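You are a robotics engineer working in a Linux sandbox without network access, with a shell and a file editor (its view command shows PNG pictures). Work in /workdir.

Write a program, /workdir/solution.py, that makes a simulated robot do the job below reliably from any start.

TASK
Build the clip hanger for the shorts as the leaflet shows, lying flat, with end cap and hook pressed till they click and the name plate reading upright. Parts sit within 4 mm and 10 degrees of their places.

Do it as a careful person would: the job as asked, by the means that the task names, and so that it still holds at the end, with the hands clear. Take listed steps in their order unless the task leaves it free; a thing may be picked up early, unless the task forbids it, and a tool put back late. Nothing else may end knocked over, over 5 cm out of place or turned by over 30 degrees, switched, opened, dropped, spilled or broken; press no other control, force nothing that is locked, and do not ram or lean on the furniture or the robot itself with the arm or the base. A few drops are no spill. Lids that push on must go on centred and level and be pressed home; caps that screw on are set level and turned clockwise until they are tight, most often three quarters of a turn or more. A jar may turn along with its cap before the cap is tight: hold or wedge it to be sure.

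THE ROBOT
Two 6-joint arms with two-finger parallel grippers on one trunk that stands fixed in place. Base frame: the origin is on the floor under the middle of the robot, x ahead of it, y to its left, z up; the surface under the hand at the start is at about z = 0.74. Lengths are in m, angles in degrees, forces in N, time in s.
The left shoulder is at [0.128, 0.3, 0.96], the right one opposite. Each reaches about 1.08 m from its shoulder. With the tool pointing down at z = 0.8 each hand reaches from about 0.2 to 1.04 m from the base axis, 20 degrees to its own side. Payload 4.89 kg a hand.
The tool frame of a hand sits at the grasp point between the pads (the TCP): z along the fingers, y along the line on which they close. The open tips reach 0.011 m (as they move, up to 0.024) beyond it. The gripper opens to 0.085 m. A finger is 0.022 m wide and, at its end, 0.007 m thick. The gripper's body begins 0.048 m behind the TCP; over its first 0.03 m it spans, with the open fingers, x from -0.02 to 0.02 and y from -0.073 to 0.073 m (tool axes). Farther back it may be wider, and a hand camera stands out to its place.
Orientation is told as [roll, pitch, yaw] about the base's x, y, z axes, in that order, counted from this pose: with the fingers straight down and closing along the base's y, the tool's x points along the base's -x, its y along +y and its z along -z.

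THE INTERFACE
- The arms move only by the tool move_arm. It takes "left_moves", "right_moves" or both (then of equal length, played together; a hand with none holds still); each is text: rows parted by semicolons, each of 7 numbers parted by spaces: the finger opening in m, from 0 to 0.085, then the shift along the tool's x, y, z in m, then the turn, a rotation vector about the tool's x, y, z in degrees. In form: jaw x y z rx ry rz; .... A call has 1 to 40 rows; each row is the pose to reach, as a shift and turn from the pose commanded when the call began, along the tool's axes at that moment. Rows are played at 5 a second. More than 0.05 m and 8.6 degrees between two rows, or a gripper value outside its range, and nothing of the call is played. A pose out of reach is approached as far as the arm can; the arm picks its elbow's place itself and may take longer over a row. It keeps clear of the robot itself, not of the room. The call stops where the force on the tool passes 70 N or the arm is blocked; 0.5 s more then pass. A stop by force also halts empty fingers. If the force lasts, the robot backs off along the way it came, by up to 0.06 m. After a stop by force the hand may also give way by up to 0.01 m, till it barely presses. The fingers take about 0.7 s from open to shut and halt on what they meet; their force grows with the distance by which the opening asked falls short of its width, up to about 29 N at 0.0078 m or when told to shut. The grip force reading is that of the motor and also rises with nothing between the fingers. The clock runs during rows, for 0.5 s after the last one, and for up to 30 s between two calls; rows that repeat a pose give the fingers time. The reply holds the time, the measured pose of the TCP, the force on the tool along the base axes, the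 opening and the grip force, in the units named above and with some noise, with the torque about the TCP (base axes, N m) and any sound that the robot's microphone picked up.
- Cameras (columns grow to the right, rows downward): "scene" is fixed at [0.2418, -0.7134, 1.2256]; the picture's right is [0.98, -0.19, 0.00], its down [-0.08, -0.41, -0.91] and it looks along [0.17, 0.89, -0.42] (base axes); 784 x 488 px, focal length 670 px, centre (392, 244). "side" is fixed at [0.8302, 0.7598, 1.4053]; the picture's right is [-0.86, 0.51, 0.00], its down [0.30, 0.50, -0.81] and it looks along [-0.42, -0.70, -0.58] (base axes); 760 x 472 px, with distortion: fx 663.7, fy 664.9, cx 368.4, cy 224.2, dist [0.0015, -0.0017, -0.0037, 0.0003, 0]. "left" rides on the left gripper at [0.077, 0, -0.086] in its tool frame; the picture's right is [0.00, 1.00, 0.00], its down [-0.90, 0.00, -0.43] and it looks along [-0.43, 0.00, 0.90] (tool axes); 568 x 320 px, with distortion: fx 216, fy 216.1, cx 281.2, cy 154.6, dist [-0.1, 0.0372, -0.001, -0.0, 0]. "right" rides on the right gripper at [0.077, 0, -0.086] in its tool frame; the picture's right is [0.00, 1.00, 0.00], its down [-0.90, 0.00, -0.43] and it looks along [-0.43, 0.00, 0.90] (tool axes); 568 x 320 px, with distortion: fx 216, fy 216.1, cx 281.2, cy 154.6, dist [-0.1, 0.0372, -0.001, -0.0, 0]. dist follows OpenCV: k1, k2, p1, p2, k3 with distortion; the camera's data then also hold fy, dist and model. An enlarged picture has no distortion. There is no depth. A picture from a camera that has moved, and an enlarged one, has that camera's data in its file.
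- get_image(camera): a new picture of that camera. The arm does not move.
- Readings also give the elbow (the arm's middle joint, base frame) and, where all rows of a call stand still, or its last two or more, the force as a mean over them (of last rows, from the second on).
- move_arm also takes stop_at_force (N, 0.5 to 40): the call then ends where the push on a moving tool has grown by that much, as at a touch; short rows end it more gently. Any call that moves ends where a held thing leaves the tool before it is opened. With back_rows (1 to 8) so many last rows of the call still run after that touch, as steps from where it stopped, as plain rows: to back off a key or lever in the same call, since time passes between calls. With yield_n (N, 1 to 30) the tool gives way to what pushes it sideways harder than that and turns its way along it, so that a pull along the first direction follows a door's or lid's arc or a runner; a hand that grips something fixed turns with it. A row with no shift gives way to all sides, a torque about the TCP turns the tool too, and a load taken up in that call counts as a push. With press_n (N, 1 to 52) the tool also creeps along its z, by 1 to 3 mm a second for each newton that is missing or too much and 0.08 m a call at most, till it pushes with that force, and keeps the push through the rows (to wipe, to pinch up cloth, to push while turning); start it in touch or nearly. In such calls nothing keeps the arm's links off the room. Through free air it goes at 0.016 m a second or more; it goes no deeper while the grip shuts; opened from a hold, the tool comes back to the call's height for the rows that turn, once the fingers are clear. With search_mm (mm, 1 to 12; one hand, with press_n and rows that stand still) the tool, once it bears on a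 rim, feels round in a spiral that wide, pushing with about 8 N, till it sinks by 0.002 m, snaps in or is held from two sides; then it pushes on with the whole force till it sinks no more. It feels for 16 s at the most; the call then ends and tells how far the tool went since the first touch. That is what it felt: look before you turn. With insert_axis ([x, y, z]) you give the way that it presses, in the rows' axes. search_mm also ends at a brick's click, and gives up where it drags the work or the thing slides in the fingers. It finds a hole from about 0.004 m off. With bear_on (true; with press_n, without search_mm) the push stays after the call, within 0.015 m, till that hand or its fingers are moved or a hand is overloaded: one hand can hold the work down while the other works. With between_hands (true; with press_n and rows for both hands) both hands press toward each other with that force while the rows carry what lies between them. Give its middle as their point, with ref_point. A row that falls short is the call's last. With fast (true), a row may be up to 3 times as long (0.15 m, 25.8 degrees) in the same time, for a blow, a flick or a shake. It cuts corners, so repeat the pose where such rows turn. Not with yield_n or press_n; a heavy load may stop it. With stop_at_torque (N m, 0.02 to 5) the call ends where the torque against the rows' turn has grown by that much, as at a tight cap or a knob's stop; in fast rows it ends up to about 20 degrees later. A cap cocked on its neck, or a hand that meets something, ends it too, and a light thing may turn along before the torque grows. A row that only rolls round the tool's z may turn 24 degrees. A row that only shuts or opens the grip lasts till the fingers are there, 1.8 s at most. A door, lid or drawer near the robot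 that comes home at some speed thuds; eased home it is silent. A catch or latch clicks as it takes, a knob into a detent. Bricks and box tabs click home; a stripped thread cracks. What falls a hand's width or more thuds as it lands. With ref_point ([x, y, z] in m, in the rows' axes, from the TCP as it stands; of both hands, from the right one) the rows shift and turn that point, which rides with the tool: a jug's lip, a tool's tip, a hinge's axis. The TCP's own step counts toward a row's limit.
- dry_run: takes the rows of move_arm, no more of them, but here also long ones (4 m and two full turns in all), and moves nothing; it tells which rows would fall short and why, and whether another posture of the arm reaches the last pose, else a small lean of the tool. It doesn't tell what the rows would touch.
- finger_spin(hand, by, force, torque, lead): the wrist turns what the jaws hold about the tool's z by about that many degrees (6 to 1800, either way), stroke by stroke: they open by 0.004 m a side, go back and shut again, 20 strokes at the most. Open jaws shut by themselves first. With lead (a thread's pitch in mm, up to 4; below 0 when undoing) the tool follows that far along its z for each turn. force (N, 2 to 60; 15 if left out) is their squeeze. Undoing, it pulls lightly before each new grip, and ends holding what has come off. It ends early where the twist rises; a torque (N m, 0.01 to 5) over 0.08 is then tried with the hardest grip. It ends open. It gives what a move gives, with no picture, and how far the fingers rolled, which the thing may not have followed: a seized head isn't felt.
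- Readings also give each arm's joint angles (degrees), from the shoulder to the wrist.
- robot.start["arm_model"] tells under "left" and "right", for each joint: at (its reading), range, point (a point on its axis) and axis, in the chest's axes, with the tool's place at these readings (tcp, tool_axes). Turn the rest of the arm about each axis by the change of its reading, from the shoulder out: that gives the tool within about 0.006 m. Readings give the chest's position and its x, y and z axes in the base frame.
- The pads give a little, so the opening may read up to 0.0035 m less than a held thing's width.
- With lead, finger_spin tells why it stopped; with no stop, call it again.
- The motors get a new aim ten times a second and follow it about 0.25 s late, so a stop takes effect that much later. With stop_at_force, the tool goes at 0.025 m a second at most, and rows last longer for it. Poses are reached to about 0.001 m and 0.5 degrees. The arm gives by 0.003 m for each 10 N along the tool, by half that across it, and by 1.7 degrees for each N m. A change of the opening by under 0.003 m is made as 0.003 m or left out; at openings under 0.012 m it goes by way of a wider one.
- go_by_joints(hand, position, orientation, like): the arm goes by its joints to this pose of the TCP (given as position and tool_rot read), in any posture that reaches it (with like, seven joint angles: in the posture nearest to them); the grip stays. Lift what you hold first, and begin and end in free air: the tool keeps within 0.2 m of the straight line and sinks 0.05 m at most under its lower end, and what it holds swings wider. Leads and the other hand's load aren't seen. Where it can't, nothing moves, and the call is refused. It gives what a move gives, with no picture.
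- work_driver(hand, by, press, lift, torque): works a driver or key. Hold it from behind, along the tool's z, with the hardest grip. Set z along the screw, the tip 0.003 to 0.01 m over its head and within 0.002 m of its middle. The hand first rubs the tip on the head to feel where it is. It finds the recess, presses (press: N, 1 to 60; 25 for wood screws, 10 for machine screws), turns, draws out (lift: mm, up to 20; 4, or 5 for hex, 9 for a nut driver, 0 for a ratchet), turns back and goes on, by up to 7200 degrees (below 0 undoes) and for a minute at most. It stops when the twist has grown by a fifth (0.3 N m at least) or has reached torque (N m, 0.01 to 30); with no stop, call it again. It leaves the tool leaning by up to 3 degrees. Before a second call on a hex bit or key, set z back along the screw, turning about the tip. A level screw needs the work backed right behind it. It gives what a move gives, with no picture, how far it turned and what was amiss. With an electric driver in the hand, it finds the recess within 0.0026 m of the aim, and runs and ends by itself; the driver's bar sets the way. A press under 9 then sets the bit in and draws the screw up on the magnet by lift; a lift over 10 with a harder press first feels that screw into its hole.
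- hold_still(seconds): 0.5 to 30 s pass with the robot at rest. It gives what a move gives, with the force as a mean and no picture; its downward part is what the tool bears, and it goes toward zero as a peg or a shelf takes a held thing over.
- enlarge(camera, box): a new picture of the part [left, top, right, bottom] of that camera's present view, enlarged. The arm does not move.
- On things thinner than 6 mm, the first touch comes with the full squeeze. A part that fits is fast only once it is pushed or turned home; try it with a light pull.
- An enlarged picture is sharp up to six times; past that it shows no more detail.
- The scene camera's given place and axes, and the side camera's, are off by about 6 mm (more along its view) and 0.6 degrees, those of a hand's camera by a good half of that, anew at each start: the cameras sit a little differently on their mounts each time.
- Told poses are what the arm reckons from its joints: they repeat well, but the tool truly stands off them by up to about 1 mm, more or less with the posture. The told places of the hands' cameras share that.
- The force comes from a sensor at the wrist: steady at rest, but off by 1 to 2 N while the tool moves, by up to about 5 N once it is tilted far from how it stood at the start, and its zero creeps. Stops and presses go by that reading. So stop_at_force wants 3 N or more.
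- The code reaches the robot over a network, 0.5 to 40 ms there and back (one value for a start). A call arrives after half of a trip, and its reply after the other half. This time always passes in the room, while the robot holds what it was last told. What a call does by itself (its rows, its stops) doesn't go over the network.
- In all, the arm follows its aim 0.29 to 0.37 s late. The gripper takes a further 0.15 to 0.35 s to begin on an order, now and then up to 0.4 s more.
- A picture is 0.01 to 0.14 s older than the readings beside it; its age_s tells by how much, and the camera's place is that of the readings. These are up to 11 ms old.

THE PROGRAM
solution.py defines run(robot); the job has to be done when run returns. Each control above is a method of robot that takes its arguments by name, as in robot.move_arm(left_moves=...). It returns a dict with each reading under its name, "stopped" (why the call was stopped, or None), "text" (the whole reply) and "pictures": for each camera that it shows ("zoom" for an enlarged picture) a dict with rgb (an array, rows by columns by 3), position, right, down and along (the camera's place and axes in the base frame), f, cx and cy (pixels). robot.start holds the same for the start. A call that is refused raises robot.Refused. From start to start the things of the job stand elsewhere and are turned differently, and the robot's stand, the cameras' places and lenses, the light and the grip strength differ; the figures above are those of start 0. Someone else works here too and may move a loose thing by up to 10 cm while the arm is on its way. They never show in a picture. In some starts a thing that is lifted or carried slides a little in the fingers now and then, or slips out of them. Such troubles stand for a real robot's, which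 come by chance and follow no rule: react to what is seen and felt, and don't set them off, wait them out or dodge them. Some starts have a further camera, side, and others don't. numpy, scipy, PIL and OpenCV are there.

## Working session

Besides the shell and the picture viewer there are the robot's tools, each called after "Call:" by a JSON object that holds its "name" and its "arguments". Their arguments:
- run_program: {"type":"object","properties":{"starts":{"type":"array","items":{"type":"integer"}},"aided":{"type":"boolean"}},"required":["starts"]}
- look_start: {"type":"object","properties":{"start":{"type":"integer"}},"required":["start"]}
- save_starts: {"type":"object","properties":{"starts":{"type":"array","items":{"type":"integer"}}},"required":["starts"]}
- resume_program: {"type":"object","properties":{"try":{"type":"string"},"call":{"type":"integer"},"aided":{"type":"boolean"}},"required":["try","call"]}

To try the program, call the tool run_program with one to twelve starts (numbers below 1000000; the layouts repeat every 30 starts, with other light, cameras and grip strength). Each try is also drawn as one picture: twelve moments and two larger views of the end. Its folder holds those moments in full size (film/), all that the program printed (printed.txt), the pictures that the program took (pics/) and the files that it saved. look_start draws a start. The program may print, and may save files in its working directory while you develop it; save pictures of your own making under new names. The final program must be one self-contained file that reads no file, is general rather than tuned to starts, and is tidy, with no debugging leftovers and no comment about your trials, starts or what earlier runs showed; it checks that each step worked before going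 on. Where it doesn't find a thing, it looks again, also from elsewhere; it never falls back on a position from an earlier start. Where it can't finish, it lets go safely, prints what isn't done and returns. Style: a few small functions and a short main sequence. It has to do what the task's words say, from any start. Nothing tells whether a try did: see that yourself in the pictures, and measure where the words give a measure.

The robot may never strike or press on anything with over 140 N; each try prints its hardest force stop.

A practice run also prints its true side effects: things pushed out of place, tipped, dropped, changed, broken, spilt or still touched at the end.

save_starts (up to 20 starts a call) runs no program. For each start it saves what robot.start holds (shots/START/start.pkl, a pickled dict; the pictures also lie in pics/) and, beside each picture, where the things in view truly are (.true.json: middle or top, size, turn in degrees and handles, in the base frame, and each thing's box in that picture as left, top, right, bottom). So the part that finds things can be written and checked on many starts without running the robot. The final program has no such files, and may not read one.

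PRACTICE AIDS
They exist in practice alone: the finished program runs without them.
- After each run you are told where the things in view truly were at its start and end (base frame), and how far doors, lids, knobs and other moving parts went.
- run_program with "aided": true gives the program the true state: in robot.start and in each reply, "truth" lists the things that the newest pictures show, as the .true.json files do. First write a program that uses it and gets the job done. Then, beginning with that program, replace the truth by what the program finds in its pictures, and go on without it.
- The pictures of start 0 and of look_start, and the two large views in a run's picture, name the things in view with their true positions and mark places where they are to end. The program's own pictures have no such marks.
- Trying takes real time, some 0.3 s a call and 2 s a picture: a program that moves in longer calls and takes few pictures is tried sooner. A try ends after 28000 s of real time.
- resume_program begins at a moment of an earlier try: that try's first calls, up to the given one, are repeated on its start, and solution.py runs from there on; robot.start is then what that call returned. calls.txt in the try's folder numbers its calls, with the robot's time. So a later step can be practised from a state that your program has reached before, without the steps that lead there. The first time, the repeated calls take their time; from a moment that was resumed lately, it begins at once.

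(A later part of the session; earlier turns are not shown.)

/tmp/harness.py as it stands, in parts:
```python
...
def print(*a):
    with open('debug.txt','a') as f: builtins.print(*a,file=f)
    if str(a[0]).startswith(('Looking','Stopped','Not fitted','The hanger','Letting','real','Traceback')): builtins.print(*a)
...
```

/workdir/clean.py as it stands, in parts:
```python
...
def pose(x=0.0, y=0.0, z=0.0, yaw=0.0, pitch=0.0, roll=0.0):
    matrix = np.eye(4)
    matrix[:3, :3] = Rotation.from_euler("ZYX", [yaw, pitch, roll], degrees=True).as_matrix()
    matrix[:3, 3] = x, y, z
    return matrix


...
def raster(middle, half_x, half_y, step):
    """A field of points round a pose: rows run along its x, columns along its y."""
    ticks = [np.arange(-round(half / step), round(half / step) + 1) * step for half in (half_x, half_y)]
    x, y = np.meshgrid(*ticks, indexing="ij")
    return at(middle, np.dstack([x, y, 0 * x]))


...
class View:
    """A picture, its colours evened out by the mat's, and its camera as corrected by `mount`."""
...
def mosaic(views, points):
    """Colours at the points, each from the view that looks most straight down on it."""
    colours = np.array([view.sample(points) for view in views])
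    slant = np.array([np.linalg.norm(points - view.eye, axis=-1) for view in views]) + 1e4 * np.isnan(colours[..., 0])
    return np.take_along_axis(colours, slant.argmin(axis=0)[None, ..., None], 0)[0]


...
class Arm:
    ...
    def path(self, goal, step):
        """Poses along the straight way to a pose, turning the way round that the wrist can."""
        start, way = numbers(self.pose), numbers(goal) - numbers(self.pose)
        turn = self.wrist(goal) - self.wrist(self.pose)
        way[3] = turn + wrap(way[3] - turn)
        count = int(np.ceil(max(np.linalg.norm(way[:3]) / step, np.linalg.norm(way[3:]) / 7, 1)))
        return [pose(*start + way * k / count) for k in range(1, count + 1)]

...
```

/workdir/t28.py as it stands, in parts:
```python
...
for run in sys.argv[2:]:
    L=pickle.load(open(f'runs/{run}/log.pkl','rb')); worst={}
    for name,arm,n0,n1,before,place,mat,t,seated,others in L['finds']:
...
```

```bash
cd /workdir; for r in 390 399 391; do echo == $r; sed -n '/PLACED/,$p' runs/052_start$r/debug.txt | grep -E "clip|cap|Looking|AUDIT" | grep -v "^set_in\|^press" | cut -c1-190 | tail -32; done; echo == 401; tail -42 runs/052_start401/debug.txt | cut -c1-330 | head -30
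```

```text
== 390
   survey left clip 0.05 [298.4 415.6   7.6]
   survey end cap 0.63 [321.7 329.9 112.6]
  find right clip (right) pic 67 sc 0.04 ag 0.22 TIPPED [ 447.5 -282.9  748.9  -99.7    0.     0. ] 0.25 | true [ 252. -398.  748.] yaw -159.0 tilt 0 z [740. 756.] | seat err 
Looking again: the right clip is not where it was
   survey right clip 0.64 [299.6 421.8  -7.4]
   survey right clip 0.27 [ 455.3 -277.7 -104.9]
   survey left clip 0.48 [202.1 -38.3  90.1]
   survey left clip 0.01 [304.8 430.3   7.6]
   survey end cap 0.53 [ 319.7  327.9 -134.9]
Looking again: the sleeve is not where it was
   survey right clip 0.58 [299.6 421.8   7.6]
   survey right clip -0.29 [208.1 -42.3  90.1]
   survey left clip 0.26 [667.8 256.3 -89.9]
   survey left clip 0.04 [302.8 415.4  -7.4]
   survey end cap 0.57 [321.7 329.9  67.6]
  find right clip (left) pic 84 sc 0.31 ag 0.28 TIPPED [675.4 256.5 747.3 -86.8  -0.    0. ] 0.42 | true [301. 425. 753.] yaw -96.0 tilt 22 z [740. 765.] | seat err 
Looking again: the right clip is not where it was
   survey right clip 0.51 [301.6 423.8   7.6]
   survey right clip 0.26 [667.8 254.3 -89.9]
   survey left clip 0.48 [ 446.4 -284.   -97.4]
   survey left clip 0.04 [298.4 415.6   7.6]
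   survey end cap 0.65 [321.7 329.9  67.6]
  find right clip (right) pic 91 sc 0.04 ag 0.01 TIPPED [ 452.9 -283.8  748.9  -99.9   -0.    -0. ] 0.34 | true [ 252. -398.  748.] yaw -159.0 tilt 0 z [740. 756.] | seat err 
Looking again: the right clip is not where it was
   survey right clip 0.64 [299.6 421.8  -7.4]
   survey right clip 0.22 [ 452.9 -280.8  -97.4]
   survey left clip 0.47 [202.1 -40.3  90.1]
   survey left clip 0.02 [302.8 430.1   7.6]
   survey end cap 0.51 [ 321.7  329.9 -134.9]
  find right clip (right) pic 98 sc 0.33 ag -0.07 TIPPED [189.1 -21.  748.9 -73.2   0.   -0. ] 0.29 | true [ 252. -398.  748.] yaw -159.0 tilt 0 z [740. 756.] | seat err 
Looking again: the right clip is not where it was
Not fitted: sleeve, right clip, left clip, rod, end cap, cube, hook, name plate
== 399
  find right clip (right) pic 60 sc 0.96 ag 0.76 [ 389.8 -143.   753.4   -0.2   -0.    -0. ] 0.97 | true [ 389. -143.  754.] yaw -90.0 tilt 0 z [746. 762.] | seat err [-0.1  0.1 -0.2]
  find left clip (right) pic 62 sc 0.28 ag 0.08 TIPPED [195.9 -94.5 747.4 -90.1  -0.   -0. ] 0.35 | true [ 389. -143.  754.] yaw -90.0 tilt 0 z [746. 762.] | seat err 
Looking again: the left clip is not where it was
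   survey left clip 0.35 [ 667.7 -266.3  -90.1]
   survey left clip -0.18 [ 207.9 -113.7   89.9]
   survey end cap 0.73 [ 322.3  230.1 -112.6]
  find left clip (right) pic 69 sc 0.28 ag 0.07 TIPPED [ 675.4 -268.1  747.4  -90.3   -0.     0. ] 0.43 | true [ 389. -143.  754.] yaw -90.0 tilt 0 z [746. 762.] | seat err 
Looking again: the left clip is not where it was
   survey left clip 0.36 [ 669.7 -266.3  -90.1]
   survey end cap 0.79 [322.3 230.1  67.4]
  find left clip (right) pic 76 sc 0.28 ag 0.07 TIPPED [ 675.8 -268.3  747.4  -90.3    0.     0. ] 0.43 | true [ 389. -143.  754.] yaw -90.0 tilt 0 z [746. 762.] | seat err 
Looking again: the left clip is not where it was
   survey right clip 0.93 [ 389.8 -143.9   -0.1]
   survey left clip 0.46 [ 203.9 -107.7   89.9]
   survey left clip 0.33 [ 667.7 -266.3  -90.1]
   survey end cap 0.70 [ 322.3  230.1 -112.6]
lay_aside right clip t=562/541
  find right clip (right) pic 82 sc 0.97 ag 0.76 [ 390.1 -143.1  753.4   -0.1   -0.    -0. ] 0.97 | true [ 389. -143.  754.] yaw -90.0 tilt 0 z [746. 762.] | seat err 
  find right clip (right) pic 87 sc 0.97 ag 0.78 [316.4 -61.  753.4 -90.3   0.   -0. ] 0.97 | true [316. -61. 754.] yaw 180.0 tilt 0 z [746. 762.] | seat err 
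  find right clip (right) pic 88 sc 0.96 ag 0.76 [ 389.7 -143.2  753.4   -0.2   -0.    -0. ] 0.97 | true [ 389. -143.  754.] yaw -90.0 tilt 0 z [746. 762.] | seat err [-0.4 -0.1 -0.1]
  find left clip (right) pic 90 sc 0.27 ag 0.08 TIPPED [196.4 -93.7 747.4 -90.1  -0.   -0. ] 0.36 | true [ 389. -143.  754.] yaw -90.0 tilt 0 z [746. 762.] | seat err 
Looking again: the left clip is not where it was
   survey left clip 0.36 [ 667.7 -266.3  -90.1]
   survey left clip -0.17 [ 207.9 -111.7   89.9]
   survey end cap 0.69 [ 322.3  230.1 -112.6]
  find left clip (right) pic 97 sc 0.29 ag 0.07 TIPPED [ 675.5 -268.3  747.4  -90.3    0.     0. ] 0.43 | true [ 389. -143.  754.] yaw -90.0 tilt 0 z [746. 762.] | seat err 
Looking again: the left clip is not where it was
   survey left clip 0.37 [ 669.7 -266.3  -90.1]
   survey end cap 0.81 [322.3 230.1  67.4]
  find left clip (right) pic 104 sc 0.28 ag 0.07 TIPPED [ 675.8 -268.4  747.4  -90.3   -0.     0. ] 0.44 | true [ 389. -143.  754.] yaw -90.0 tilt 0 z [746. 762.] | seat err 
Looking again: the left clip is not where it was
Not fitted: sleeve, right clip, left clip, rod, end cap, cube, hook, name plate
== 391
   AUDIT t585 left [315.3 189.7 793.5  90.   35.    0. ] err [ 6.9  1.6  4.4 -1.6  0.   1.4] F [-1.  -0.3  1.1] T [ 0.13 -0.14  0.11] {} travel/reach | 't: 584.6\nleft_position: [0.3143, 0.2
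Looking again: the left hand did not get where it should: out of reach
   survey end cap 0.23 [ 252.6 -220.7 -134.8]
   survey end cap 0.15 [290.2 389.8  38.9]
  find end cap (left) pic 76 sc 0.16 ag 0.58 TIPPED [ 236.3 -192.3  745.8   47.8   -0.    -0. ] 0.42 | true [292. 391. 747.] yaw 38.0 tilt 90 z [740. 753.] | seat err 
Looking again: the end cap is not where it was
   survey end cap 0.12 [440.1 -52.1  67.7]
   survey end cap -0.93 [ 261.1 -220.7   45.2]
  find end cap (left) pic 83 sc 0.04 ag 0.00 TIPPED [ 451.6  -55.8  751.8 -116.1   -0.     0. ] 0.15 | true [292. 391. 747.] yaw 38.0 tilt 90 z [740. 753.] | seat err 
Looking again: the end cap is not where it was
   survey end cap 0.34 [290.7 385.4  45.2]
   survey end cap 0.00 [ 440.1  -52.1 -112.3]
  find end cap (left) pic 90 sc 0.63 ag 0.38 TIPPED [291.5 390.6 745.8  39.8  -0.   -0. ] 0.56 | true [292. 391. 747.] yaw 38.0 tilt 90 z [740. 753.] | seat err 
lay_aside end cap t=708/717
  find end cap (left) pic 91 sc 0.64 ag 0.39 TIPPED [291.6 390.7 745.8  39.9  -0.    0. ] 0.58 | true [292. 391. 747.] yaw 38.0 tilt 90 z [740. 753.] | seat err 
   AUDIT t734 left [315.3 189.7 793.7  90.   35.    0. ] err [ 6.8  0.3  4.4 -1.6  0.2  1.1] F [-1.2  0.1  1.4] T [ 0.08 -0.16  0.12] {} travel/reach | 't: 734.5\nleft_position: [0.3155, 0.2
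Looking again: the left hand did not get where it should: out of reach
   survey end cap 0.31 [443.7  75.9 112.7]
   survey end cap 0.14 [290.  389.4  39.9]
  find end cap (left) pic 98 sc 0.01 ag 0.00 TIPPED [430.9  93.  767.8 -38.1  -0.    0. ] 0.10 | true [291. 390. 747.] yaw 41.0 tilt 90 z [740. 753.] | seat err 
Looking again: the end cap is not where it was
   survey end cap 0.31 [443.7  77.9 112.7]
  find end cap (left) pic 105 sc 0.01 ag 0.00 TIPPED [ 450.5   87.9  767.8 -133.7   -0.     0. ] 0.24 | true [291. 390. 747.] yaw 41.0 tilt 90 z [740. 753.] | seat err 
Looking again: the end cap is not where it was
   survey end cap 0.44 [290.7 385.4  45.2]
   survey end cap 0.08 [435.8  81.1 -67.3]
  find end cap (left) pic 112 sc 0.62 ag 0.38 TIPPED [290.4 390.2 745.8  42.1  -0.   -0. ] 0.55 | true [291. 390. 747.] yaw 41.0 tilt 90 z [740. 753.] | seat err 
lay_aside end cap t=856/864
  find end cap (left) pic 113 sc 0.65 ag 0.38 TIPPED [290.4 390.2 745.8  41.8  -0.    0. ] 0.58 | true [291. 390. 747.] yaw 41.0 tilt 90 z [740. 753.] | seat err 
   AUDIT t882 left [315.3 189.8 793.6  90.   35.    0. ] err [ 8.2  2.7  5.1 -2.2  0.   1.2] F [-1.   0.   1.1] T [ 0.09 -0.14  0.1 ] {} travel/reach | 't: 881.8\nleft_position: [0.3132, 0.2
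Looking again: the left hand did not get where it should: out of reach
Not fitted: end cap, cube, hook, name plate
== 401
  find frame (right) pic 106 sc 0.94 ag 1.00 [438.6 -21.9 753.9  -0.3  -0.   -0. ] 0.86 | true [439. -23. 754.] yaw -90.0 tilt 90 z [746. 762.] | seat err 
  find name plate (right) pic 107 sc 0.78 ag 0.84 [ 243.1 -317.7  751.9  121.8   -0.     0. ] 1.00 | true [ 243. -319.  752.] yaw 122.0 tilt 0 z [746. 758.] | seat err 
lay_aside name plate t=910/891
  find name plate (right) pic 108 sc 0.77 ag 0.84 [ 243.3 -318.1  751.9  121.8   -0.     0. ] 1.00 | true [ 243. -319.  752.] yaw 122.0 tilt 0 z [746. 758.] | seat err 
      t926 right [ 243.3 -318.1  753.9  -58.2   35.    -0. ] err [-0.4   0.16  0.1  -0.18  0.   -0.27] F [-1.2 -0.3  0.8] T [ 0.01 -0.12 -0.01] w 24.9  
      t927 right [ 243.3 -318.1  753.9  -58.2   35.    -0. ] err [-0.46  0.26  0.15  0.07 -0.1   0.15] F [-1.3 -0.7  0.8] T [ 0.05 -0.13 -0.03] w 14.7  
   AUDIT t930 right [ 268.3 -188.   794.3  -90.    35.    -0. ] err [ 69.8 -15.8  42.1  16.2   1.5 -11. ] F [-1.1 -0.7  0.6] T [ 0.04 -0.11 -0.03] {} travel/reach | 't: 929.5\nleft_position: [0.4195, 0.4998, 1.0238]\nleft_tool_rot: [-0.1, -0.1, -0.1]\nleft_force: [-0.1, -0.1, -0.5]\nleft_t'
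Looking again: the right hand did not get where it should: out of reach
      t933 right [ 243.4 -318.   762.   -58.2   35.     0.1] err [-0.73  0.33 -0.12 -0.04  0.13  0.17] F [-0.9 -0.4  1. ] T [-0.02 -0.1   0.01] w 14.7  
      t934 right [ 243.4 -318.   753.5  -58.2   35.     0.1] err [-0.07 -0.02  0.46 -0.04  0.13  0.07] F [-1.2 -0.1  2.3] T [ 0.07 -0.09 -0.01] w 14.7  
survey  t=940/891
   survey frame 0.80 [442.  -22.    0.1]
   survey name plate 0.65 [ 244.6 -316.3  126.1]
  find frame (right) pic 113 sc 0.94 ag 1.00 [438.4 -22.  753.9  -0.3  -0.   -0. ] 0.94 | true [439. -23. 754.] yaw -90.0 tilt 90 z [746. 762.] | seat err 
set_in name plate t=960/948
  find frame (right) pic 114 sc 0.94 ag 1.00 [438.7 -21.8 753.9  -0.2  -0.    0. ] 0.86 | true [439. -23. 754.] yaw -90.0 tilt 90 z [746. 762.] | seat err 
  find name plate (right) pic 115 sc 0.78 ag 0.85 [ 243.9 -317.8  751.9  121.5   -0.     0. ] 1.00 | true [ 244. -319.  752.] yaw 121.0 tilt 0 z [746. 758.] | seat err 
lay_aside name plate t=966/948
  find name plate (right) pic 116 sc 0.77 ag 0.85 [ 243.8 -318.   751.9  121.4   -0.     0. ] 1.00 | true [ 244. -319.  752.] yaw 121.0 tilt 0 z [746. 758.] | seat err 
      t981 right [ 243.8 -318.   753.9  -58.6   35.    -0. ] err [-0.53 -0.35 -0.2   0.06  0.1   0.16] F [-0.8 -0.4  0.3] T [ 0.06 -0.05  0.01] w 25.5  
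      t983 right [ 243.8 -318.   753.9  -58.6   35.    -0. ] err [-0.59 -0.35 -0.12  0.06  0.1   0.16] F [-1.2 -0.9  0.4] T [ 0.11 -0.09 -0.03] w 14.7  
   AUDIT t985 right [ 268.3 -187.7  794.2  -90.    35.    -0. ] err [ 70.1 -15.   42.3  16.    1.6 -10.9] F [-1.7 -0.9  0.7] T [ 0.06 -0.16 -0.08] {} travel/reach | 't: 985.0\nleft_position: [0.4195, 0.4997, 1.0236]\nleft_tool_rot: [0.3, 0.0, -0.1]\nleft_force: [0.7, 0.4, -0.8]\nleft_torqu'
Looking again: the right hand did not get where it should: out of reach
      t988 right [ 243.7 -317.9  762.   -58.6   35.     0.1] err [-0.45 -0.43 -0.56  0.21 -0.23 -0.1 ] F [-0.8 -0.8  0.6] T [ 0.08 -0.06  0.  ] w 14.7  
      t990 right [ 243.7 -317.9  753.5  -58.6   35.     0.1] err [ 0.02 -0.01  0.8  -0.2  -0.03  0.18] F [-0.7 -0.5  1.7] T [ 0.06 -0.09 -0.01] w 14.7  stopped in row 4 (right hand): the force on the tool changed by as muc
survey  t=996/948
   survey frame 0.42 [433.9  12.    4.5]
   survey name plate 0.65 [ 246.6 -318.3  117.1]
  find frame (right) pic 121 sc 0.67 ag 1.00 [438.7 -21.8 753.9  -0.3  -0.    0. ] 0.98 | true [439. -23. 754.] yaw -90.0 tilt 90 z [746. 762.] | seat err 
set_in name plate t=1017/1004
```

```bash
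cd /workdir; cat > /tmp/sv.py <<'E'
import sys,pickle,numpy as np,cv2,re
sys.path.insert(0,'/workdir')
from clean import *
out=[]
for a in sys.argv[2:]:
    run,i=a.split(':'); i=int(i)
    L=pickle.load(open(f'runs/{run}/log.pkl','rb'))
    views=[View(p,m) for p,m in L['pics'][i:i+4]]
    mat=L['finds'][0][6]
    f=raster(mat@pose(0,0,8),330,620,1.5)
    im=np.nan_to_num(mosaic(views,f))[::-1,::-1].clip(0,255).astype(np.uint8).copy()
    cv2.rectangle(im,(int((620-460)/1.5),int((330-260)/1.5)),(int((620+460)/1.5),int((330+248)/1.5)),(255,255,0),1)
    cv2.putText(im,a,(5,20),0,0.6,(255,255,0),2)
    out.append(im)
while len(out)%2: out.append(out[0]*0)
cv2.imwrite(sys.argv[1],np.vstack([np.hstack(out[i:i+2]) for i in range(0,len(out),2)])[...,::-1])
E
python3 - <<'E'
import pickle,glob
s=pickle.load(open(sorted(glob.glob('/workdir/shots/*/start.pkl'))[0],'rb'))
print(s['arm_model']['left']['point'][:2],s['arm_model']['right']['point'][:2],s['chest position'])
E
grep -n "find frame" runs/052_start391/debug.txt | tail -4 | cut -c1-60; grep -n "find frame" runs/052_start399/debug.txt | tail -7 | cut -c1-60
```

```text
[[0.06, 0.42, 0.0], [0.1282, 0.3, 0.0]] [[0.06, -0.42, 0.0], [-0.0081, -0.3, 0.0]] [-0.0, 0.0001, 0.9599]
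210:  find frame (right) pic 103 sc 0.90 ag 1.00 [490.  -19.
212:  find frame (left) pic 104 sc 0.91 ag 1.00 [489.8 -20.3
222:  find frame (right) pic 110 sc 0.91 ag 1.00 [490.  -19.
224:  find frame (left) pic 111 sc 0.91 ag 1.00 [489.7 -20.2
174:  find frame (right) pic 83 sc 0.85 ag 1.00 [439.9 -20.6
182:  find frame (right) pic 86 sc 0.85 ag 1.00 [440.2 -20.2
191:  find frame (right) pic 89 sc 0.90 ag 1.00 [440.2 -20.1
203:  find frame (right) pic 95 sc 0.91 ag 1.00 [440.  -20.5
205:  find frame (right) pic 96 sc 0.91 ag 1.00 [439.9 -20.6
216:  find frame (right) pic 102 sc 0.90 ag 1.00 [439.9 -19.
218:  find frame (right) pic 103 sc 0.91 ag 1.00 [439.9 -20.
```

```bash
cd /workdir && ls && cat mk.sh && wc -l src/*.py && cat src/a_geom.py src/b_view.py
```

```text
cal0_left.npy
cal0_right.npy
clean.py
gcal.py
gcal2.py
lib0.py
meas.py
meas2.py
mk.sh
mont.py
mp.py
old
pics
runs
shots
solution.py
src
start0
t1.py
t10.py
t11.py
t12.py
t13.py
t14.py
t15.py
t16.py
t17.py
t18.py
t19.py
t2.py
t20.py
t21.py
t22.py
t23.py
t24.py
t25.py
t26.py
t27.py
t28.py
t3.py
t4.py
t5.py
t6.py
t7.py
t8.py
t9.py
tl.py
#!/bin/bash
cd /workdir; cat src/a_geom.py src/b_view.py src/c_parts.py src/d_arm.py src/e_job.py > clean.py
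if [ "$1" = clean ]; then cp clean.py solution.py; else cat clean.py src/z_debug.py > solution.py; fi
python3 -c "import solution"; wc -l clean.py
  115 src/a_geom.py
  100 src/b_view.py
  163 src/c_parts.py
  189 src/d_arm.py
  447 src/e_job.py
   32 src/t_drop.py
   22 src/t_frame.py
   27 src/t_map.py
   21 src/t_near.py
   36 src/t_place.py
   26 src/t_play.py
   13 src/t_reach.py
   31 src/t_rod.py
   18 src/t_stand.py
   20 src/t_tip.py
   81 src/z_debug.py
 1341 total
"""Builds the clip hanger of the leaflet, lying flat on the green mat.

Lengths are in mm and angles in degrees. A pose is a 4 x 4 matrix. The frame's own x points
to the hook and its y to the end cap; every other part is gripped across its own y.
"""
from collections import Counter
from contextlib import suppress
from dataclasses import dataclass

import cv2
import numpy as np
from scipy.ndimage import gaussian_filter, gaussian_filter1d
from scipy.optimize import least_squares
from scipy.spatial.transform import Rotation

TABLE = 740                     # about where the work surface is
MAT = (210, 340, 6)             # half depth, half width and thickness of the mat
MAT_RGB = np.array([75.0, 115.0, 95.0])
GRID = 20                       # spacing of the lines on the mat
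CONTRAST = np.array([[0.3, 1, 0], [0.4, -1, 1], [0.3, 0, -1]])   # brightness and two colour differences
TIP = 24                        # from the TCP to the tips of nearly shut fingers
PAD = 11                        # half the width of a finger
OPEN = 85                       # the fingers' widest opening
WRIST_OFFSET = 134              # how far the wrist stands beside the plane of the arm
CARRY = 40                      # height of the fingertips at which a load clears all on the mat, even if it slides
OUTSIDE, HALFWAY = 325, 121     # how far the rod is short of home before it goes in, and when the grip is changed


class Trouble(Exception):
    """A step did not go as planned."""


# ---------------------------------------------------------------- geometry

def pose(x=0.0, y=0.0, z=0.0, yaw=0.0, pitch=0.0, roll=0.0):
    matrix = np.eye(4)
    matrix[:3, :3] = Rotation.from_euler("ZYX", [yaw, pitch, roll], degrees=True).as_matrix()
    matrix[:3, 3] = x, y, z
    return matrix


def numbers(matrix):
    """The x, y, z, yaw, pitch and roll of a pose."""
    return np.append(matrix[:3, 3], Rotation.from_matrix(matrix[:3, :3]).as_euler("ZYX", degrees=True))


def inverse(matrix):
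    return np.linalg.inv(matrix)


def distance(one, other):
    """How far two poses are apart, a degree counting as a millimetre."""
    return np.linalg.norm(numbers(inverse(one) @ other))


def at(matrix, points):
    """Points given in a pose's own axes, in the outer ones."""
    return np.asarray(points, float) @ matrix[:3, :3].T + matrix[:3, 3]


def wrap(angle, period=360):
    return (angle + period / 2) % period - period / 2


def box(x0, x1, y0, y1):
    """Corners, counterclockwise as in all outlines."""
    return np.array([(x0, y0), (x1, y0), (x1, y1), (x0, y1)], float)


def mirrored(*corners):
    """The outline whose half on the -y side has these corners."""
    return np.array([*corners, *[(x, -y) for x, y in corners[::-1]]], float)


def wire(half, *path):
    """The outline of a band of this half width along a path."""
    path = np.array(path, float)
    steps = np.diff(path, axis=0)
    sides = steps[:, ::-1] * [1, -1] / np.linalg.norm(steps, axis=1)[:, None]
    mitre = np.vstack([sides[:1], sides]) + np.vstack([sides, sides[-1:]])
    mitre *= 2 * half / (mitre ** 2).sum(axis=1)[:, None]
    return np.vstack([path + mitre, (path - mitre)[::-1]])


def lifted(points, z=0.0):
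    return np.insert(np.asarray(points, float), 2, z, axis=-1)


def rim(outline, z=0.0):
    """Points along an outline, about 1 mm apart, and the outward normals there."""
    points, normals = [], []
    for start, end in zip(outline, np.roll(outline, -1, axis=0)):
        length = np.linalg.norm(end - start)
        for share in (np.arange(int(length)) + 0.5) / max(int(length), 1):
            points.append(start + share * (end - start))
            normals.append((end - start)[::-1] * [1, -1] / length)
    return lifted(points, z), lifted(normals)


def raster(middle, half_x, half_y, step):
    """A field of points round a pose: rows run along its x, columns along its y."""
    ticks = [np.arange(-round(half / step), round(half / step) + 1) * step for half in (half_x, half_y)]
    x, y = np.meshgrid(*ticks, indexing="ij")
    return at(middle, np.dstack([x, y, 0 * x]))


def room(outlines, points):
    """How far each point lies outside all of the outlines, seen from above; within one, that is below 0."""
    corner = np.array([-200, -1000])
    free = np.ones((2000, 1600), np.uint8)
    for outline in outlines:
        cv2.fillPoly(free, [np.int32(np.round(outline[:, :2] - corner))], 0)
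    x, y = np.moveaxis(np.int32(np.round(np.clip(points[..., :2] - corner, 0, [1599, 1999]))), -1, 0)
    return (cv2.distanceTransform(free, cv2.DIST_L2, 5) - cv2.distanceTransform(1 - free, cv2.DIST_L2, 5))[y, x]


# ---------------------------------------------------------------- pictures

class View:
    """A picture, its colours evened out by the mat's, and its camera as corrected by `mount`."""

    def __init__(self, picture, mount=np.eye(4)):
        rgb = picture["rgb"].astype(np.float32)
        green = (rgb[..., 1] > 1.15 * rgb[..., 0] + 3) & (rgb[..., 1] > rgb[..., 2])
        self.rgb = rgb * (MAT_RGB / np.median(rgb[green], axis=0)).astype(np.float32) if green.mean() > 0.03 else rgb
        self.focal, self.centre = picture["f"], np.array([picture["cx"], picture["cy"]])
        self.told = pose(*1000 * np.array(picture["position"]))
        axes = np.transpose([picture[axis] for axis in ("right", "down", "along")])
        self.told[:3, :3] = Rotation.from_matrix(axes).as_matrix()
        self.correct(mount)

    def correct(self, mount):
        self.camera = self.told @ mount
        self.eye = self.camera[:3, 3]
        return self

    def pixels(self, points):
        rays = (points - self.eye) @ self.camera[:3, :3]
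        return self.centre + self.focal * rays[..., :2] / rays[..., 2:]

    def ground(self, pixels, z):
        rays = lifted((pixels - self.centre) / self.focal, 1) @ self.camera[:3, :3].T
        return self.eye + rays * (z - self.eye[2]) / rays[..., 2:]

    def sample(self, points):
        """Colours at a 2-d field of points; NaN outside the picture."""
        pixels = self.pixels(points).astype(np.float32)
        return cv2.remap(self.rgb, pixels, None, cv2.INTER_LINEAR, borderValue=[np.nan] * 3)


def mosaic(views, points):
    """Colours at the points, each from the view that looks most straight down on it."""
    colours = np.array([view.sample(points) for view in views])
    slant = np.array([np.linalg.norm(points - view.eye, axis=-1) for view in views]) + 1e4 * np.isnan(colours[..., 0])
    return np.take_along_axis(colours, slant.argmin(axis=0)[None, ..., None], 0)[0]


def likeness(colours, colour):
    """How well each pixel matches a kind of surface, 0 to 1."""
    r, g, b = np.moveaxis(np.log(colours + 8), -1, 0)

    def over(value, limit, soft):
        return np.nan_to_num(np.clip((value - limit) / soft + 0.5, 0, 1))

    grey = over(r - g, -0.13, 0.12) * over(b - r, -0.14, 0.08) * over(r - b, -0.25, 0.1)
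    washed_out = over(g - b, 0.3, 0.08) * over(r - g, -0.1, 0.1)        # wood so bright that its red is cut off
    return {"mat": over(g - r, 0.13, 0.12) * over(g - b, 0.02, 0.06),
            "wood": np.maximum(over(r - b, 0.42, 0.2), washed_out) * over(g - r, -0.6, 0.1),
            "red": over(r - g, 0.7, 0.2),
            "blue": over(b - g, 0.13, 0.1) * over(b - r, 0.25, 0.1),
            "grey": grey,
            "black": grey * over(-g, -4.65, 0.3),
            "metal": grey * over(g, 4.4, 0.3)}[colour].astype(np.float32)


def grid_lines(view, mat):
    """Pixels on the mat's printed lines: those across its x, and those across its y."""
    middle = view.ground(np.array(view.rgb.shape[1::-1]) / 2, mat[2, 3])
    step = 0.25
    points = raster(pose(*middle, numbers(mat)[3]), 100, 100, step)
    colours = np.nan_to_num(view.sample(points))
    bare = cv2.erode(likeness(cv2.blur(colours, (9, 9)), "mat"), np.ones((21, 21))) > 0.5
    light = np.log(colours.sum(axis=-1) + 10)
    for axis, (image, mask, field) in enumerate([(light, bare, points), (light.T, bare.T, points.swapaxes(0, 1))]):
        strips = gaussian_filter1d(gaussian_filter1d(image, 8, axis=1)[:, ::16], 2, axis=0)
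        flanks = np.maximum(np.roll(strips, 7, axis=0), np.roll(strips, -7, axis=0))
        before, here, after = strips[:-2], strips[1:-1], strips[2:]
        peak = (here > before) & (here >= after) & (mask[:, ::16] & (strips > flanks + 0.02))[1:-1]
        shift = (before - after)[peak] / (before - 2 * here + after)[peak] / 2
        yield view.pixels(field[1:-1, ::16][peak] + np.outer(shift * step, mat[:3, axis]))


def fit_mount(views, mat):
    """The camera's error on its mount and the mat's pose that put all views' lines on one grid, and how nearly."""
    lines = [list(grid_lines(view, mat)) for view in views]

    def across(guess):
        mount, plane = pose(*guess[:6]), mat @ pose(0, 0, *guess[6:8])
        return [np.concatenate([view.correct(mount).ground(seen[axis], plane[2, 3]) - plane[:3, 3]
                                for view, seen in zip(views, lines)]) @ plane[:3, axis] for axis in (0, 1)]

    def phases(guess):
        return np.array([np.exp(2j * np.pi * values / GRID).mean() for values in across(guess)])

    def misfit(guess, scale):
        off = np.concatenate([wrap(values - start, GRID) for values, start in zip(across(guess), guess[8:])])
        return np.append(scale * np.arctan(off / scale), guess[:8] / [5, 5, 5, 0.5, 0.5, 0.5, 5, 5])

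    shifts = [np.array([a, b, 0, 0, 0, 0, 0, 0]) for a in range(-12, 13, 2) for b in range(-12, 13, 2)]
    guess = max(shifts, key=lambda shift: abs(phases(shift)).sum() - shift @ shift / 1000)
    guess = np.append(guess, np.angle(phases(guess)) / (2 * np.pi) * GRID)
    for scale in (3, 1, 0.4):
        guess = least_squares(misfit, guess, args=(scale,)).x
    return pose(*guess[:6]), mat @ pose(0, 0, *guess[6:8]), np.median(abs(misfit(guess, 10)))
```

```bash
cd /workdir && cat src/c_parts.py src/d_arm.py
```

```text
# ---------------------------------------------------------------- parts

@dataclass(eq=False)
class Part:
    """A part of the hanger. Its origin lies at half its height, on the axis of its hole or pin."""
    name: str
    colour: str
    outline: np.ndarray
    top: float                  # height over the origin at which the outline is seen
    rise: float                 # height of the origin over the mat before it is built in
    seat: np.ndarray            # pose in the frame's axes when the hanger is built
    zone: np.ndarray = None     # what has to be free to fit it, in the frame's axes
    grip: np.ndarray = None     # pose of the fingertips in the part's axes
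    width: float = 16           # opening of the fingers then
    period: float = 360         # turn after which it is the same
    marks: tuple = ()           # what tells its ends apart: where it is light (#), or where it is at all (o)
    place: np.ndarray = None    # pose at which it was last seen
    tipped: bool = False        # whether it then lay on a wrong side
    seated: bool = False

    def footprint(self):
        return at(self.place, lifted(self.outline))

    def overlap(self, outlines):
        """How deep it reaches into any of these outlines, seen from above."""
        return -room(outlines, at(self.place, rim(self.outline)[0])).min()

    def span(self, grip):
        """The opening of the fingers that grip it at this pose in its axes: across it, or end to end."""
        return self.width if abs(grip[1, 1]) > 0.5 else np.ptp(self.outline[:, 0])

    def turns(self, step):
        """The turns to try when looking for it, so fine that its ends move by `step` each time."""
        period = 180 if self.marks else self.period
        count = 4 * int(np.radians(period) * abs(self.outline).max() / step / 4 + 1)
        return np.linspace(0, period, count, endpoint=False)


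def make_parts():
    """The parts in the leaflet's order."""
    frame = mirrored((8, -30), (-16.5, -135), (-50, -135), (-50, -153), (-10, -153), (-3, -151), (1, -146), (50, -30))
    hook = wire(1.9, (-55.3, 0), (5.5, 0), (16.6, -13.7), (27.7, -20.2), (40.6, -20.2), (50.1, -12.1),
                (53.3, 0), (50.1, 12.1), (40.6, 20.2), (27.3, 20.2))
    rod = mirrored((-170.3, -4), (-166.5, -5), (-152.5, -5), (-152.5, -2.1), (164.5, -2.1), (168, -1.3))
    cap = mirrored((-9.5, -7.8), (4.5, -7.8), (9.5, -3.8))
    text = ("      ###  #   #  ###  ####  ##### ###      ",
            "     ## ## #   # ## ## #  ##   #  ## ##     ",
            "     ##    #   # #   # #  ##   #  ##        ",
            "      #### ##### #   # ####    #   ####     ",
            "     #   # #   # ## ## #  #    #  #   #     ",
            "      ###  #   #  ###  #  ##   #   ###      ")
    label = (" " * 44,) * 4 + text + (" " * 44,) * 5
    return [Part("frame", "wood", frame, 7.7, 8, pose()),
            Part("sleeve", "black", box(-111, 111, -8, 8), 7.7, 8, pose(-40, yaw=90),
                 box(-70, -10, -135, 135), pose(z=-5), period=180),
            *[Part(f"{side} clip", "grey", box(-29, 29, -10.8, 10.8), 8, 8, pose(-50, y),
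                   box(-85, -20, y - 32, y + 32), pose(-17, 0, -5), 22, marks=(" ####",))
              for side, y in (("right", -123), ("left", 123))],
            Part("rod", "metal", rod, 1.1, 13, pose(-40, -3.5, yaw=90),
                 box(-68, -12, -520, 170), pose(-47, 0, -5.5), 6, marks=("o" + " " * 17, "o" * 18, "o" + " " * 17)),
            Part("end cap", "black", cap, 0, 6.8, pose(-40, 162.5, yaw=90),
                 box(-68, -12, -205, 205), pose(4, 0, -4.8), 15.5, marks=("ooooo ", *["oooooo"] * 3, "ooooo ")),
            Part("cube", "red", box(-8, 8, -8, 8), 7.7, 8, pose(59.5),
                 box(50, 80, -30, 30), pose(4.5, 0, -5), period=180),
            Part("hook", "metal", hook, 0.9, 10, pose(90),
                 box(-30, 190, -40, 40), pose(-7.8, 0, -4.5, pitch=4), 5),
            Part("name plate", "blue", box(-22, 22, -7.5, 7.5), 5.7, 6, pose(21, z=9, yaw=-90),
                 box(10, 32, -25, 25), pose(), 15, marks=label)]


def stencil(outline, yaw, step):
    """Weights that average over an outline, and weights that average over a border round it."""
    half = int((np.linalg.norm(outline, axis=1).max() + 8) / step)
    corners = at(pose(yaw=yaw), lifted(outline))[:, 1::-1] / step + half
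    fine = cv2.fillPoly(np.zeros((6 * half + 3,) * 2, np.uint8), [np.round(3 * corners + 1).astype(np.int32)], 255)
    inside = cv2.resize(fine, (2 * half + 1,) * 2, interpolation=cv2.INTER_AREA).astype(np.float32)
    gap = cv2.distanceTransform((inside < 64).astype(np.uint8), cv2.DIST_L2, 3) * step
    border = ((gap > 2.5) & (gap < 7)).astype(np.float32)
    return inside / inside.sum(), border / border.sum()


def apart(others, points, gap):
    """Which points lie clear of these parts, leaving aside the frame, since things lie on it."""
    return room([other.footprint() for other in others if other.colour != "wood"], points) > gap


def match(views, part, middle, half, step, turns, others):
    """Score and pose of a part's best match in a level field round a pose, leaving out the other parts."""
    field = raster(middle @ pose(z=part.top), *half, step)
    colours = mosaic(views, field)
    free = apart(others, field, step)
    fit = likeness(colours, part.colour) * free
    clean = 1 - np.maximum(fit, likeness(colours, "grey") * free) - np.isnan(colours[..., 0])
    found = []
    for yaw in turns:
        scores = sum(cv2.filter2D(image, -1, weights, borderType=cv2.BORDER_CONSTANT)
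                     for image, weights in zip((fit, 1.5 * clean), stencil(part.outline, yaw, step))) - 1.5
        found.append((scores.max(), yaw, np.unravel_index(scores.argmax(), scores.shape)))
    score, yaw, cell = max(found)
    return score, right_way(views, part, middle @ pose(*at(inverse(middle), field[cell])[:2], yaw=yaw), others)[0]


def right_way(views, part, place, others):
    """The pose or its reverse, whichever the part's marks agree with, and how well they do."""
    if not part.marks:
        return place, 1
    half = part.outline.max(axis=0)
    field = raster(place @ pose(z=part.top), *half + 1, 0.25)
    colours = mosaic(views, field)
    by_shape = "o" in part.marks[0]
    image = likeness(colours, part.colour) * apart(others, field, 2) if by_shape else np.nan_to_num(colours)[..., 1]
    marks = np.float32([[sign != " " for sign in row] for row in part.marks[::-1]]).T
    marks = cv2.GaussianBlur(cv2.resize(marks, np.int32(8 * half[::-1]), interpolation=cv2.INTER_NEAREST), (0, 0), 1.5)
    ahead, reverse = (cv2.matchTemplate(image, way, cv2.TM_CCOEFF_NORMED).max() for way in (marks, marks[::-1, ::-1]))
    return (place, ahead) if ahead > reverse else (place @ pose(yaw=180), reverse)


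def hole_axis(view, place):
    """Which axis of the cube its hole runs along: the face at that end is the most uneven."""
    faces = place @ pose(8, pitch=90), place @ pose(0, 8, yaw=90, pitch=90), place @ pose(z=8)
    light = [np.log(view.sample(raster(face, 3, 4.5, 0.25)).sum(axis=-1) + 1) for face in faces]
    return np.argmax([abs(np.diff(gaussian_filter(face, 3), 2)).mean() for face in light])


def edges(view, part, place, reach):
    """Points of a part's outline, where the picture shows its edge beside them, and which way is out."""
    points, normals = rim(part.outline, part.top)
    world, out = at(place, points), normals @ place[:3, :3].T
    sight = (view.eye - world) / (view.eye - world)[:, 2:]
    offsets = np.arange(-reach - 1.5, reach + 1.6, 0.1)
    colours = view.sample(world[:, None] + out[:, None] * offsets[:, None])
    seen = ~np.isnan(colours).any(axis=(1, 2)) & ((sight * out).sum(axis=1) * part.top < 0.5)
    colours = gaussian_filter1d(np.nan_to_num(colours), 1, axis=0)
    blur = max(2.5, 7 * (view.eye[2] - place[2, 3]) / view.focal)
    change = np.linalg.norm(gaussian_filter1d(colours, blur, axis=1, order=1) @ CONTRAST, axis=-1)
    inside = likeness(gaussian_filter1d(colours, blur, axis=1), part.colour)
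    score = change[:, 15:-15] * inside[:, 5:-25] * (1.3 - inside[:, 25:-5])
    found = offsets[15:-15][score.argmax(axis=1)]
    found[score.max(axis=1) < 0.2] = np.nan
    return points[seen], (world + out * found[:, None])[seen], out[seen]


def refine(views, part, place, level=True):
    """Fits a part's outline to the edges in the views. Gives the pose and the share of the outline that fits."""
    height, pitch, roll = (0.001,) * 3 if level else (10, 5, np.ptp(part.outline[:, 1]) / 15)
    spread = np.array([20, 20, height, 20, pitch, roll])        # how freely each number of the pose may change
    for reach in (3, 2, 1.5, 1):
        seen = [(view.eye, *edges(view, part, place, reach)) for view in views]

        def misfit(change, scale):
            offs = []
            for eye, points, found, out in seen:
                world = at(place @ pose(*change * spread), points)
                level_with = eye + (world - eye) * (found[:, 2:] - eye[2]) / (world[:, 2:] - eye[2])
                offs.append(np.nan_to_num(((found - level_with) * out).sum(axis=1), nan=reach))
            return np.append(scale * np.arctan(np.concatenate(offs) / scale), 3 * change)

        change = least_squares(misfit, np.zeros(6), args=(reach / 3,)).x
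        offs = misfit(change, 10)[:-6]
        place = place @ pose(*change * spread)
    return place, np.sum(abs(offs) < 0.6) / max(len(offs), 20)


# ---------------------------------------------------------------- arms

class Arm:
    """One arm. Its pose is that of the fingertips' middle; unturned, it closes along y, camera toward the robot."""

    def __init__(self, robot, name):
        self.robot, self.name, self.side = robot, name, 1 if name == "left" else -1
        self.reply, self.jaw = robot.start, OPEN
        self.held, self.origin = 0, None        # the width of its load, and the pose at which it took it
        self.missed = []                        # the poses at which a grip has failed
        self.pose = self.measured()
        self.lens = robot.start["pictures"][name]
        self.camera = inverse(self.pose) @ View(self.lens).told
        self.shoulder = 1000 * np.add(robot.start["arm_model"][name]["point"][0], robot.start["chest position"])
        self.mount, self.mat = np.eye(4), pose(550, 0, TABLE + MAT[2])

    def read(self, what):
        return np.array(self.reply[f"{self.name}_{what}"], float)

    def measured(self):
        return pose(*1000 * self.read("position"), *self.read("tool_rot")[::-1]) @ pose(z=-TIP)

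    def opening(self):
        return 1000 * float(self.read("width"))

    def wrist(self, place):
        """How far the last joint stands from the middle of its range at this pose."""
        x, y, _ = place[:3, 3] - self.shoulder
        heading = np.arctan2(y, x) + self.side * np.arcsin(min(1, WRIST_OFFSET / np.hypot(x, y)))
        return wrap(numbers(place)[3] - np.degrees(heading))

    def path(self, goal, step):
        """Poses along the straight way to a pose, turning the way round that the wrist can."""
        start, way = numbers(self.pose), numbers(goal) - numbers(self.pose)
        turn = self.wrist(goal) - self.wrist(self.pose)
        way[3] = turn + wrap(way[3] - turn)
        count = int(np.ceil(max(np.linalg.norm(way[:3]) / step, np.linalg.norm(way[3:]) / 7, 1)))
        return [pose(*start + way * k / count) for k in range(1, count + 1)]

    def rows(self, path):
        tool, rows = pose(z=TIP, pitch=180), []
        for place in path:
            change = inverse(self.pose @ tool) @ place @ tool
            turn = Rotation.from_matrix(change[:3, :3]).as_rotvec(degrees=True)
            rows.append(" ".join(f"{value:.5f}" for value in (self.jaw / 1000, *change[:3, 3] / 1000, *turn)))
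        return {f"{self.name}_moves": ";".join(rows)}

    def can(self, goal):
        """Whether the hand gets to a pose from above."""
        route = self.path(self.above(goal), 40)[::-4][::-1] + [goal]
        return "fall short" not in self.robot.dry_run(**self.rows(route))["text"]

    def move(self, goal, jaw=None, step=40, rest=1, loaded=False, **options):
        """Goes straight to a pose. Tells why the call was stopped, if it was."""
        self.jaw = self.jaw if jaw is None else jaw
        path = self.path(goal, min(step, 20) if self.held else step) + [goal] * rest
        while path:
            now, path = path[:40], path[40:]
            self.reply = self.robot.move_arm(**self.rows(now), **options)
            self.follow(now[-1], loaded or path)
            if self.opening() < self.held - 2.5:
                self.held = 0
                raise Trouble(f"the {self.name} hand lost its load")
            if self.reply["stopped"]:
                return self.reply["stopped"]
        return None

    def follow(self, commanded, strained):
        """Keeps track of the commanded pose, from which the next rows count, by blending the readings in."""
        error = numbers(inverse(commanded) @ self.measured())
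        trust = 1 if self.reply["stopped"] else 0 if strained else 1 if np.linalg.norm(error) > 2 else 0.3
        self.pose = commanded @ pose(*trust * error)

    def reach(self, goal, slack=8, **options):
        """A move through free air, which has to arrive."""
        stopped = self.move(goal, **options)
        if np.linalg.norm((self.pose - goal)[:3, 3]) > (1 if stopped else slack):
            raise Trouble(f"the {self.name} hand did not get where it should: {stopped or 'out of reach'}")

    def above(self, place):
        """A pose, raised where it is too low to carry a load over the mat."""
        return pose(z=max(0, self.mat[2, 3] + CARRY - place[2, 3])) @ place

    def rise(self):
        """Lifts the hand clear of all on the mat; where the robot's body is in the way, outward as well."""
        goal = self.above(self.pose)
        if self.pose[2, 3] < goal[2, 3] - 2:
            self.reach(goal, slack=np.inf, step=15, rest=0)
        if self.pose[2, 3] < goal[2, 3] - 8:
            self.reach(pose(40) @ goal, step=15)

    def travel(self, goal, **options):
        """Rises clear of all on the mat, and goes to a pose or as near over it as stays clear."""
        self.rise()
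        self.reach(self.above(goal), **options)

    def lower(self, goal, **options):
        """Goes to a pose on the mat from above, feeling for anything in the way."""
        self.travel(goal, **options)
        self.reach(goal, slack=3, step=5, stop_at_force=5)

    def grasp(self, hand, width):
        """Grips something of about this width at a pose, or as near over it as the fingertips get."""
        self.travel(hand, jaw=width + (10 if width > 10 else 16))
        touched = self.move(hand, step=5, stop_at_force=5)
        self.move(self.pose if touched else hand, jaw=0, rest=3)
        if not 0.55 * width < self.opening() < 1.2 * width + 2:
            self.missed.append(hand)
            self.release()
            raise Trouble(f"the {self.name} hand missed its grip")
        self.held = self.opening()

    def release(self):
        self.held = 0
        self.move(self.pose, jaw=min(OPEN, self.opening() + 10), rest=2)
        self.rise()

    def put_down(self, hand):
        """Lowers the load to about this pose of the hand, till it bears on something, and lets go."""
        self.move(pose(z=-0.5) @ hand, step=3, stop_at_force=4)
        self.release()

    def withdraw(self):
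        """Puts any load back where it came from, and takes the hand off the work."""
        if self.held:
            with suppress(Trouble):
                self.lower(pose(z=8) @ self.origin)
                self.put_down(self.origin)
        if self.jaw == 0 and self.opening() > 2:
            self.release()
        self.stand_by()

    def stand_by(self):
        home = pose(420, self.side * 500, 1000)
        if np.linalg.norm(self.pose - home) > 5:
            self.rise()
            if not self.can(home):              # too near the robot's body to go straight
                self.move(pose(max(0, 480 - self.pose[0, 3])) @ self.pose)
            self.reach(home, jaw=OPEN)

    def picture(self, points):
        """An enlarged picture of these points. The camera's place is reckoned from the hand's, so the two agree."""
        size = np.array(self.lens["rgb"].shape[1::-1])
        lens = np.array([[self.lens["f"], 0, self.lens["cx"]], [0, self.lens["f"], self.lens["cy"]], [0, 0, 1]])
        rays = at(inverse(self.pose @ self.camera @ self.mount), points)
        distortion = np.array(self.lens.get("dist", np.zeros(5)))
        pixels = cv2.projectPoints(rays, np.zeros(3), np.zeros(3), lens, distortion)[0][:, 0]
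        corners = [*np.clip(pixels.min(axis=0), 0, size - 40), *np.clip(pixels.max(axis=0), 40, size)]
        zoom = self.robot.enlarge(camera=self.name, box=[int(c) for c in corners])["pictures"]["zoom"]
        return View({**zoom, "position": (self.measured() @ self.camera)[:3, 3] / 1000}, self.mount)

    def look(self, spot, half, eye):
        """A picture of a field round a pose, from a point in that pose's axes, or higher where the leaflet is near."""
        near_leaflet = max(0, at(inverse(self.mat) @ spot, eye)[0] - 0.7 * MAT[0])
        eye = np.add(eye, [0, 0, max(0, 1.5 * near_leaflet + 150 - eye[2])])
        hand = spot @ pose(pitch=11 + np.degrees(np.arctan2(eye[0], eye[2])))
        hand[:3, 3] += at(spot, eye) - (hand @ self.camera)[:3, 3]
        self.rise()
        if self.move(self.above(hand), jaw=OPEN, rest=2):
            raise Trouble(f"the {self.name} hand was stopped on its way to look")
        return self.picture(at(spot, lifted(box(-half[0], half[0], -half[1], half[1]))))

    def find_mat(self):
        """Finds the mat roughly, from high above."""
        points = raster(self.mat, 400, 600, 4)
        for x in (420, 500, 340):
            self.reach(pose(x, 0, 1080), rest=2)
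            green = likeness(self.picture(points[::100, ::150].reshape(-1, 3)).sample(points), "mat") > 0.5
            x, y, z = points[cv2.morphologyEx(np.uint8(green), cv2.MORPH_OPEN, np.ones((3, 3))) > 0].T
            if len(x) > MAT[0] * MAT[1] / 10:
                return pose(x.max() - MAT[0], (y.min() + y.max()) / 2, z[0])
        raise Trouble("the mat is not in sight")

    def calibrate(self, mat):
        """Finds how the camera sits on the hand, and the mat's height, from views of the mat's grid."""
        self.mat = mat
        sights = [(0, 220, 0, -50, 260), (80, 200, 0, 20, 170), (90, -20, 0, -85, 160),
                  *[(70, 120, yaw, -30, 160) for yaw in (30, -50, -120)]]
        for shift in (0, -40, 40):
            views = [self.look(mat @ pose(x + shift, self.side * y, yaw=self.side * yaw),
                               (0.38 * height, 0.8 * height), (ahead, 0, height))
                     for x, y, yaw, ahead, height in sights]
            mount, plane, error = fit_mount(views, mat)
            if error < 0.4:
                self.mount, self.mat = mount, plane
                return
        raise Trouble(f"the {self.name} camera could not be set by the mat's grid")
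```

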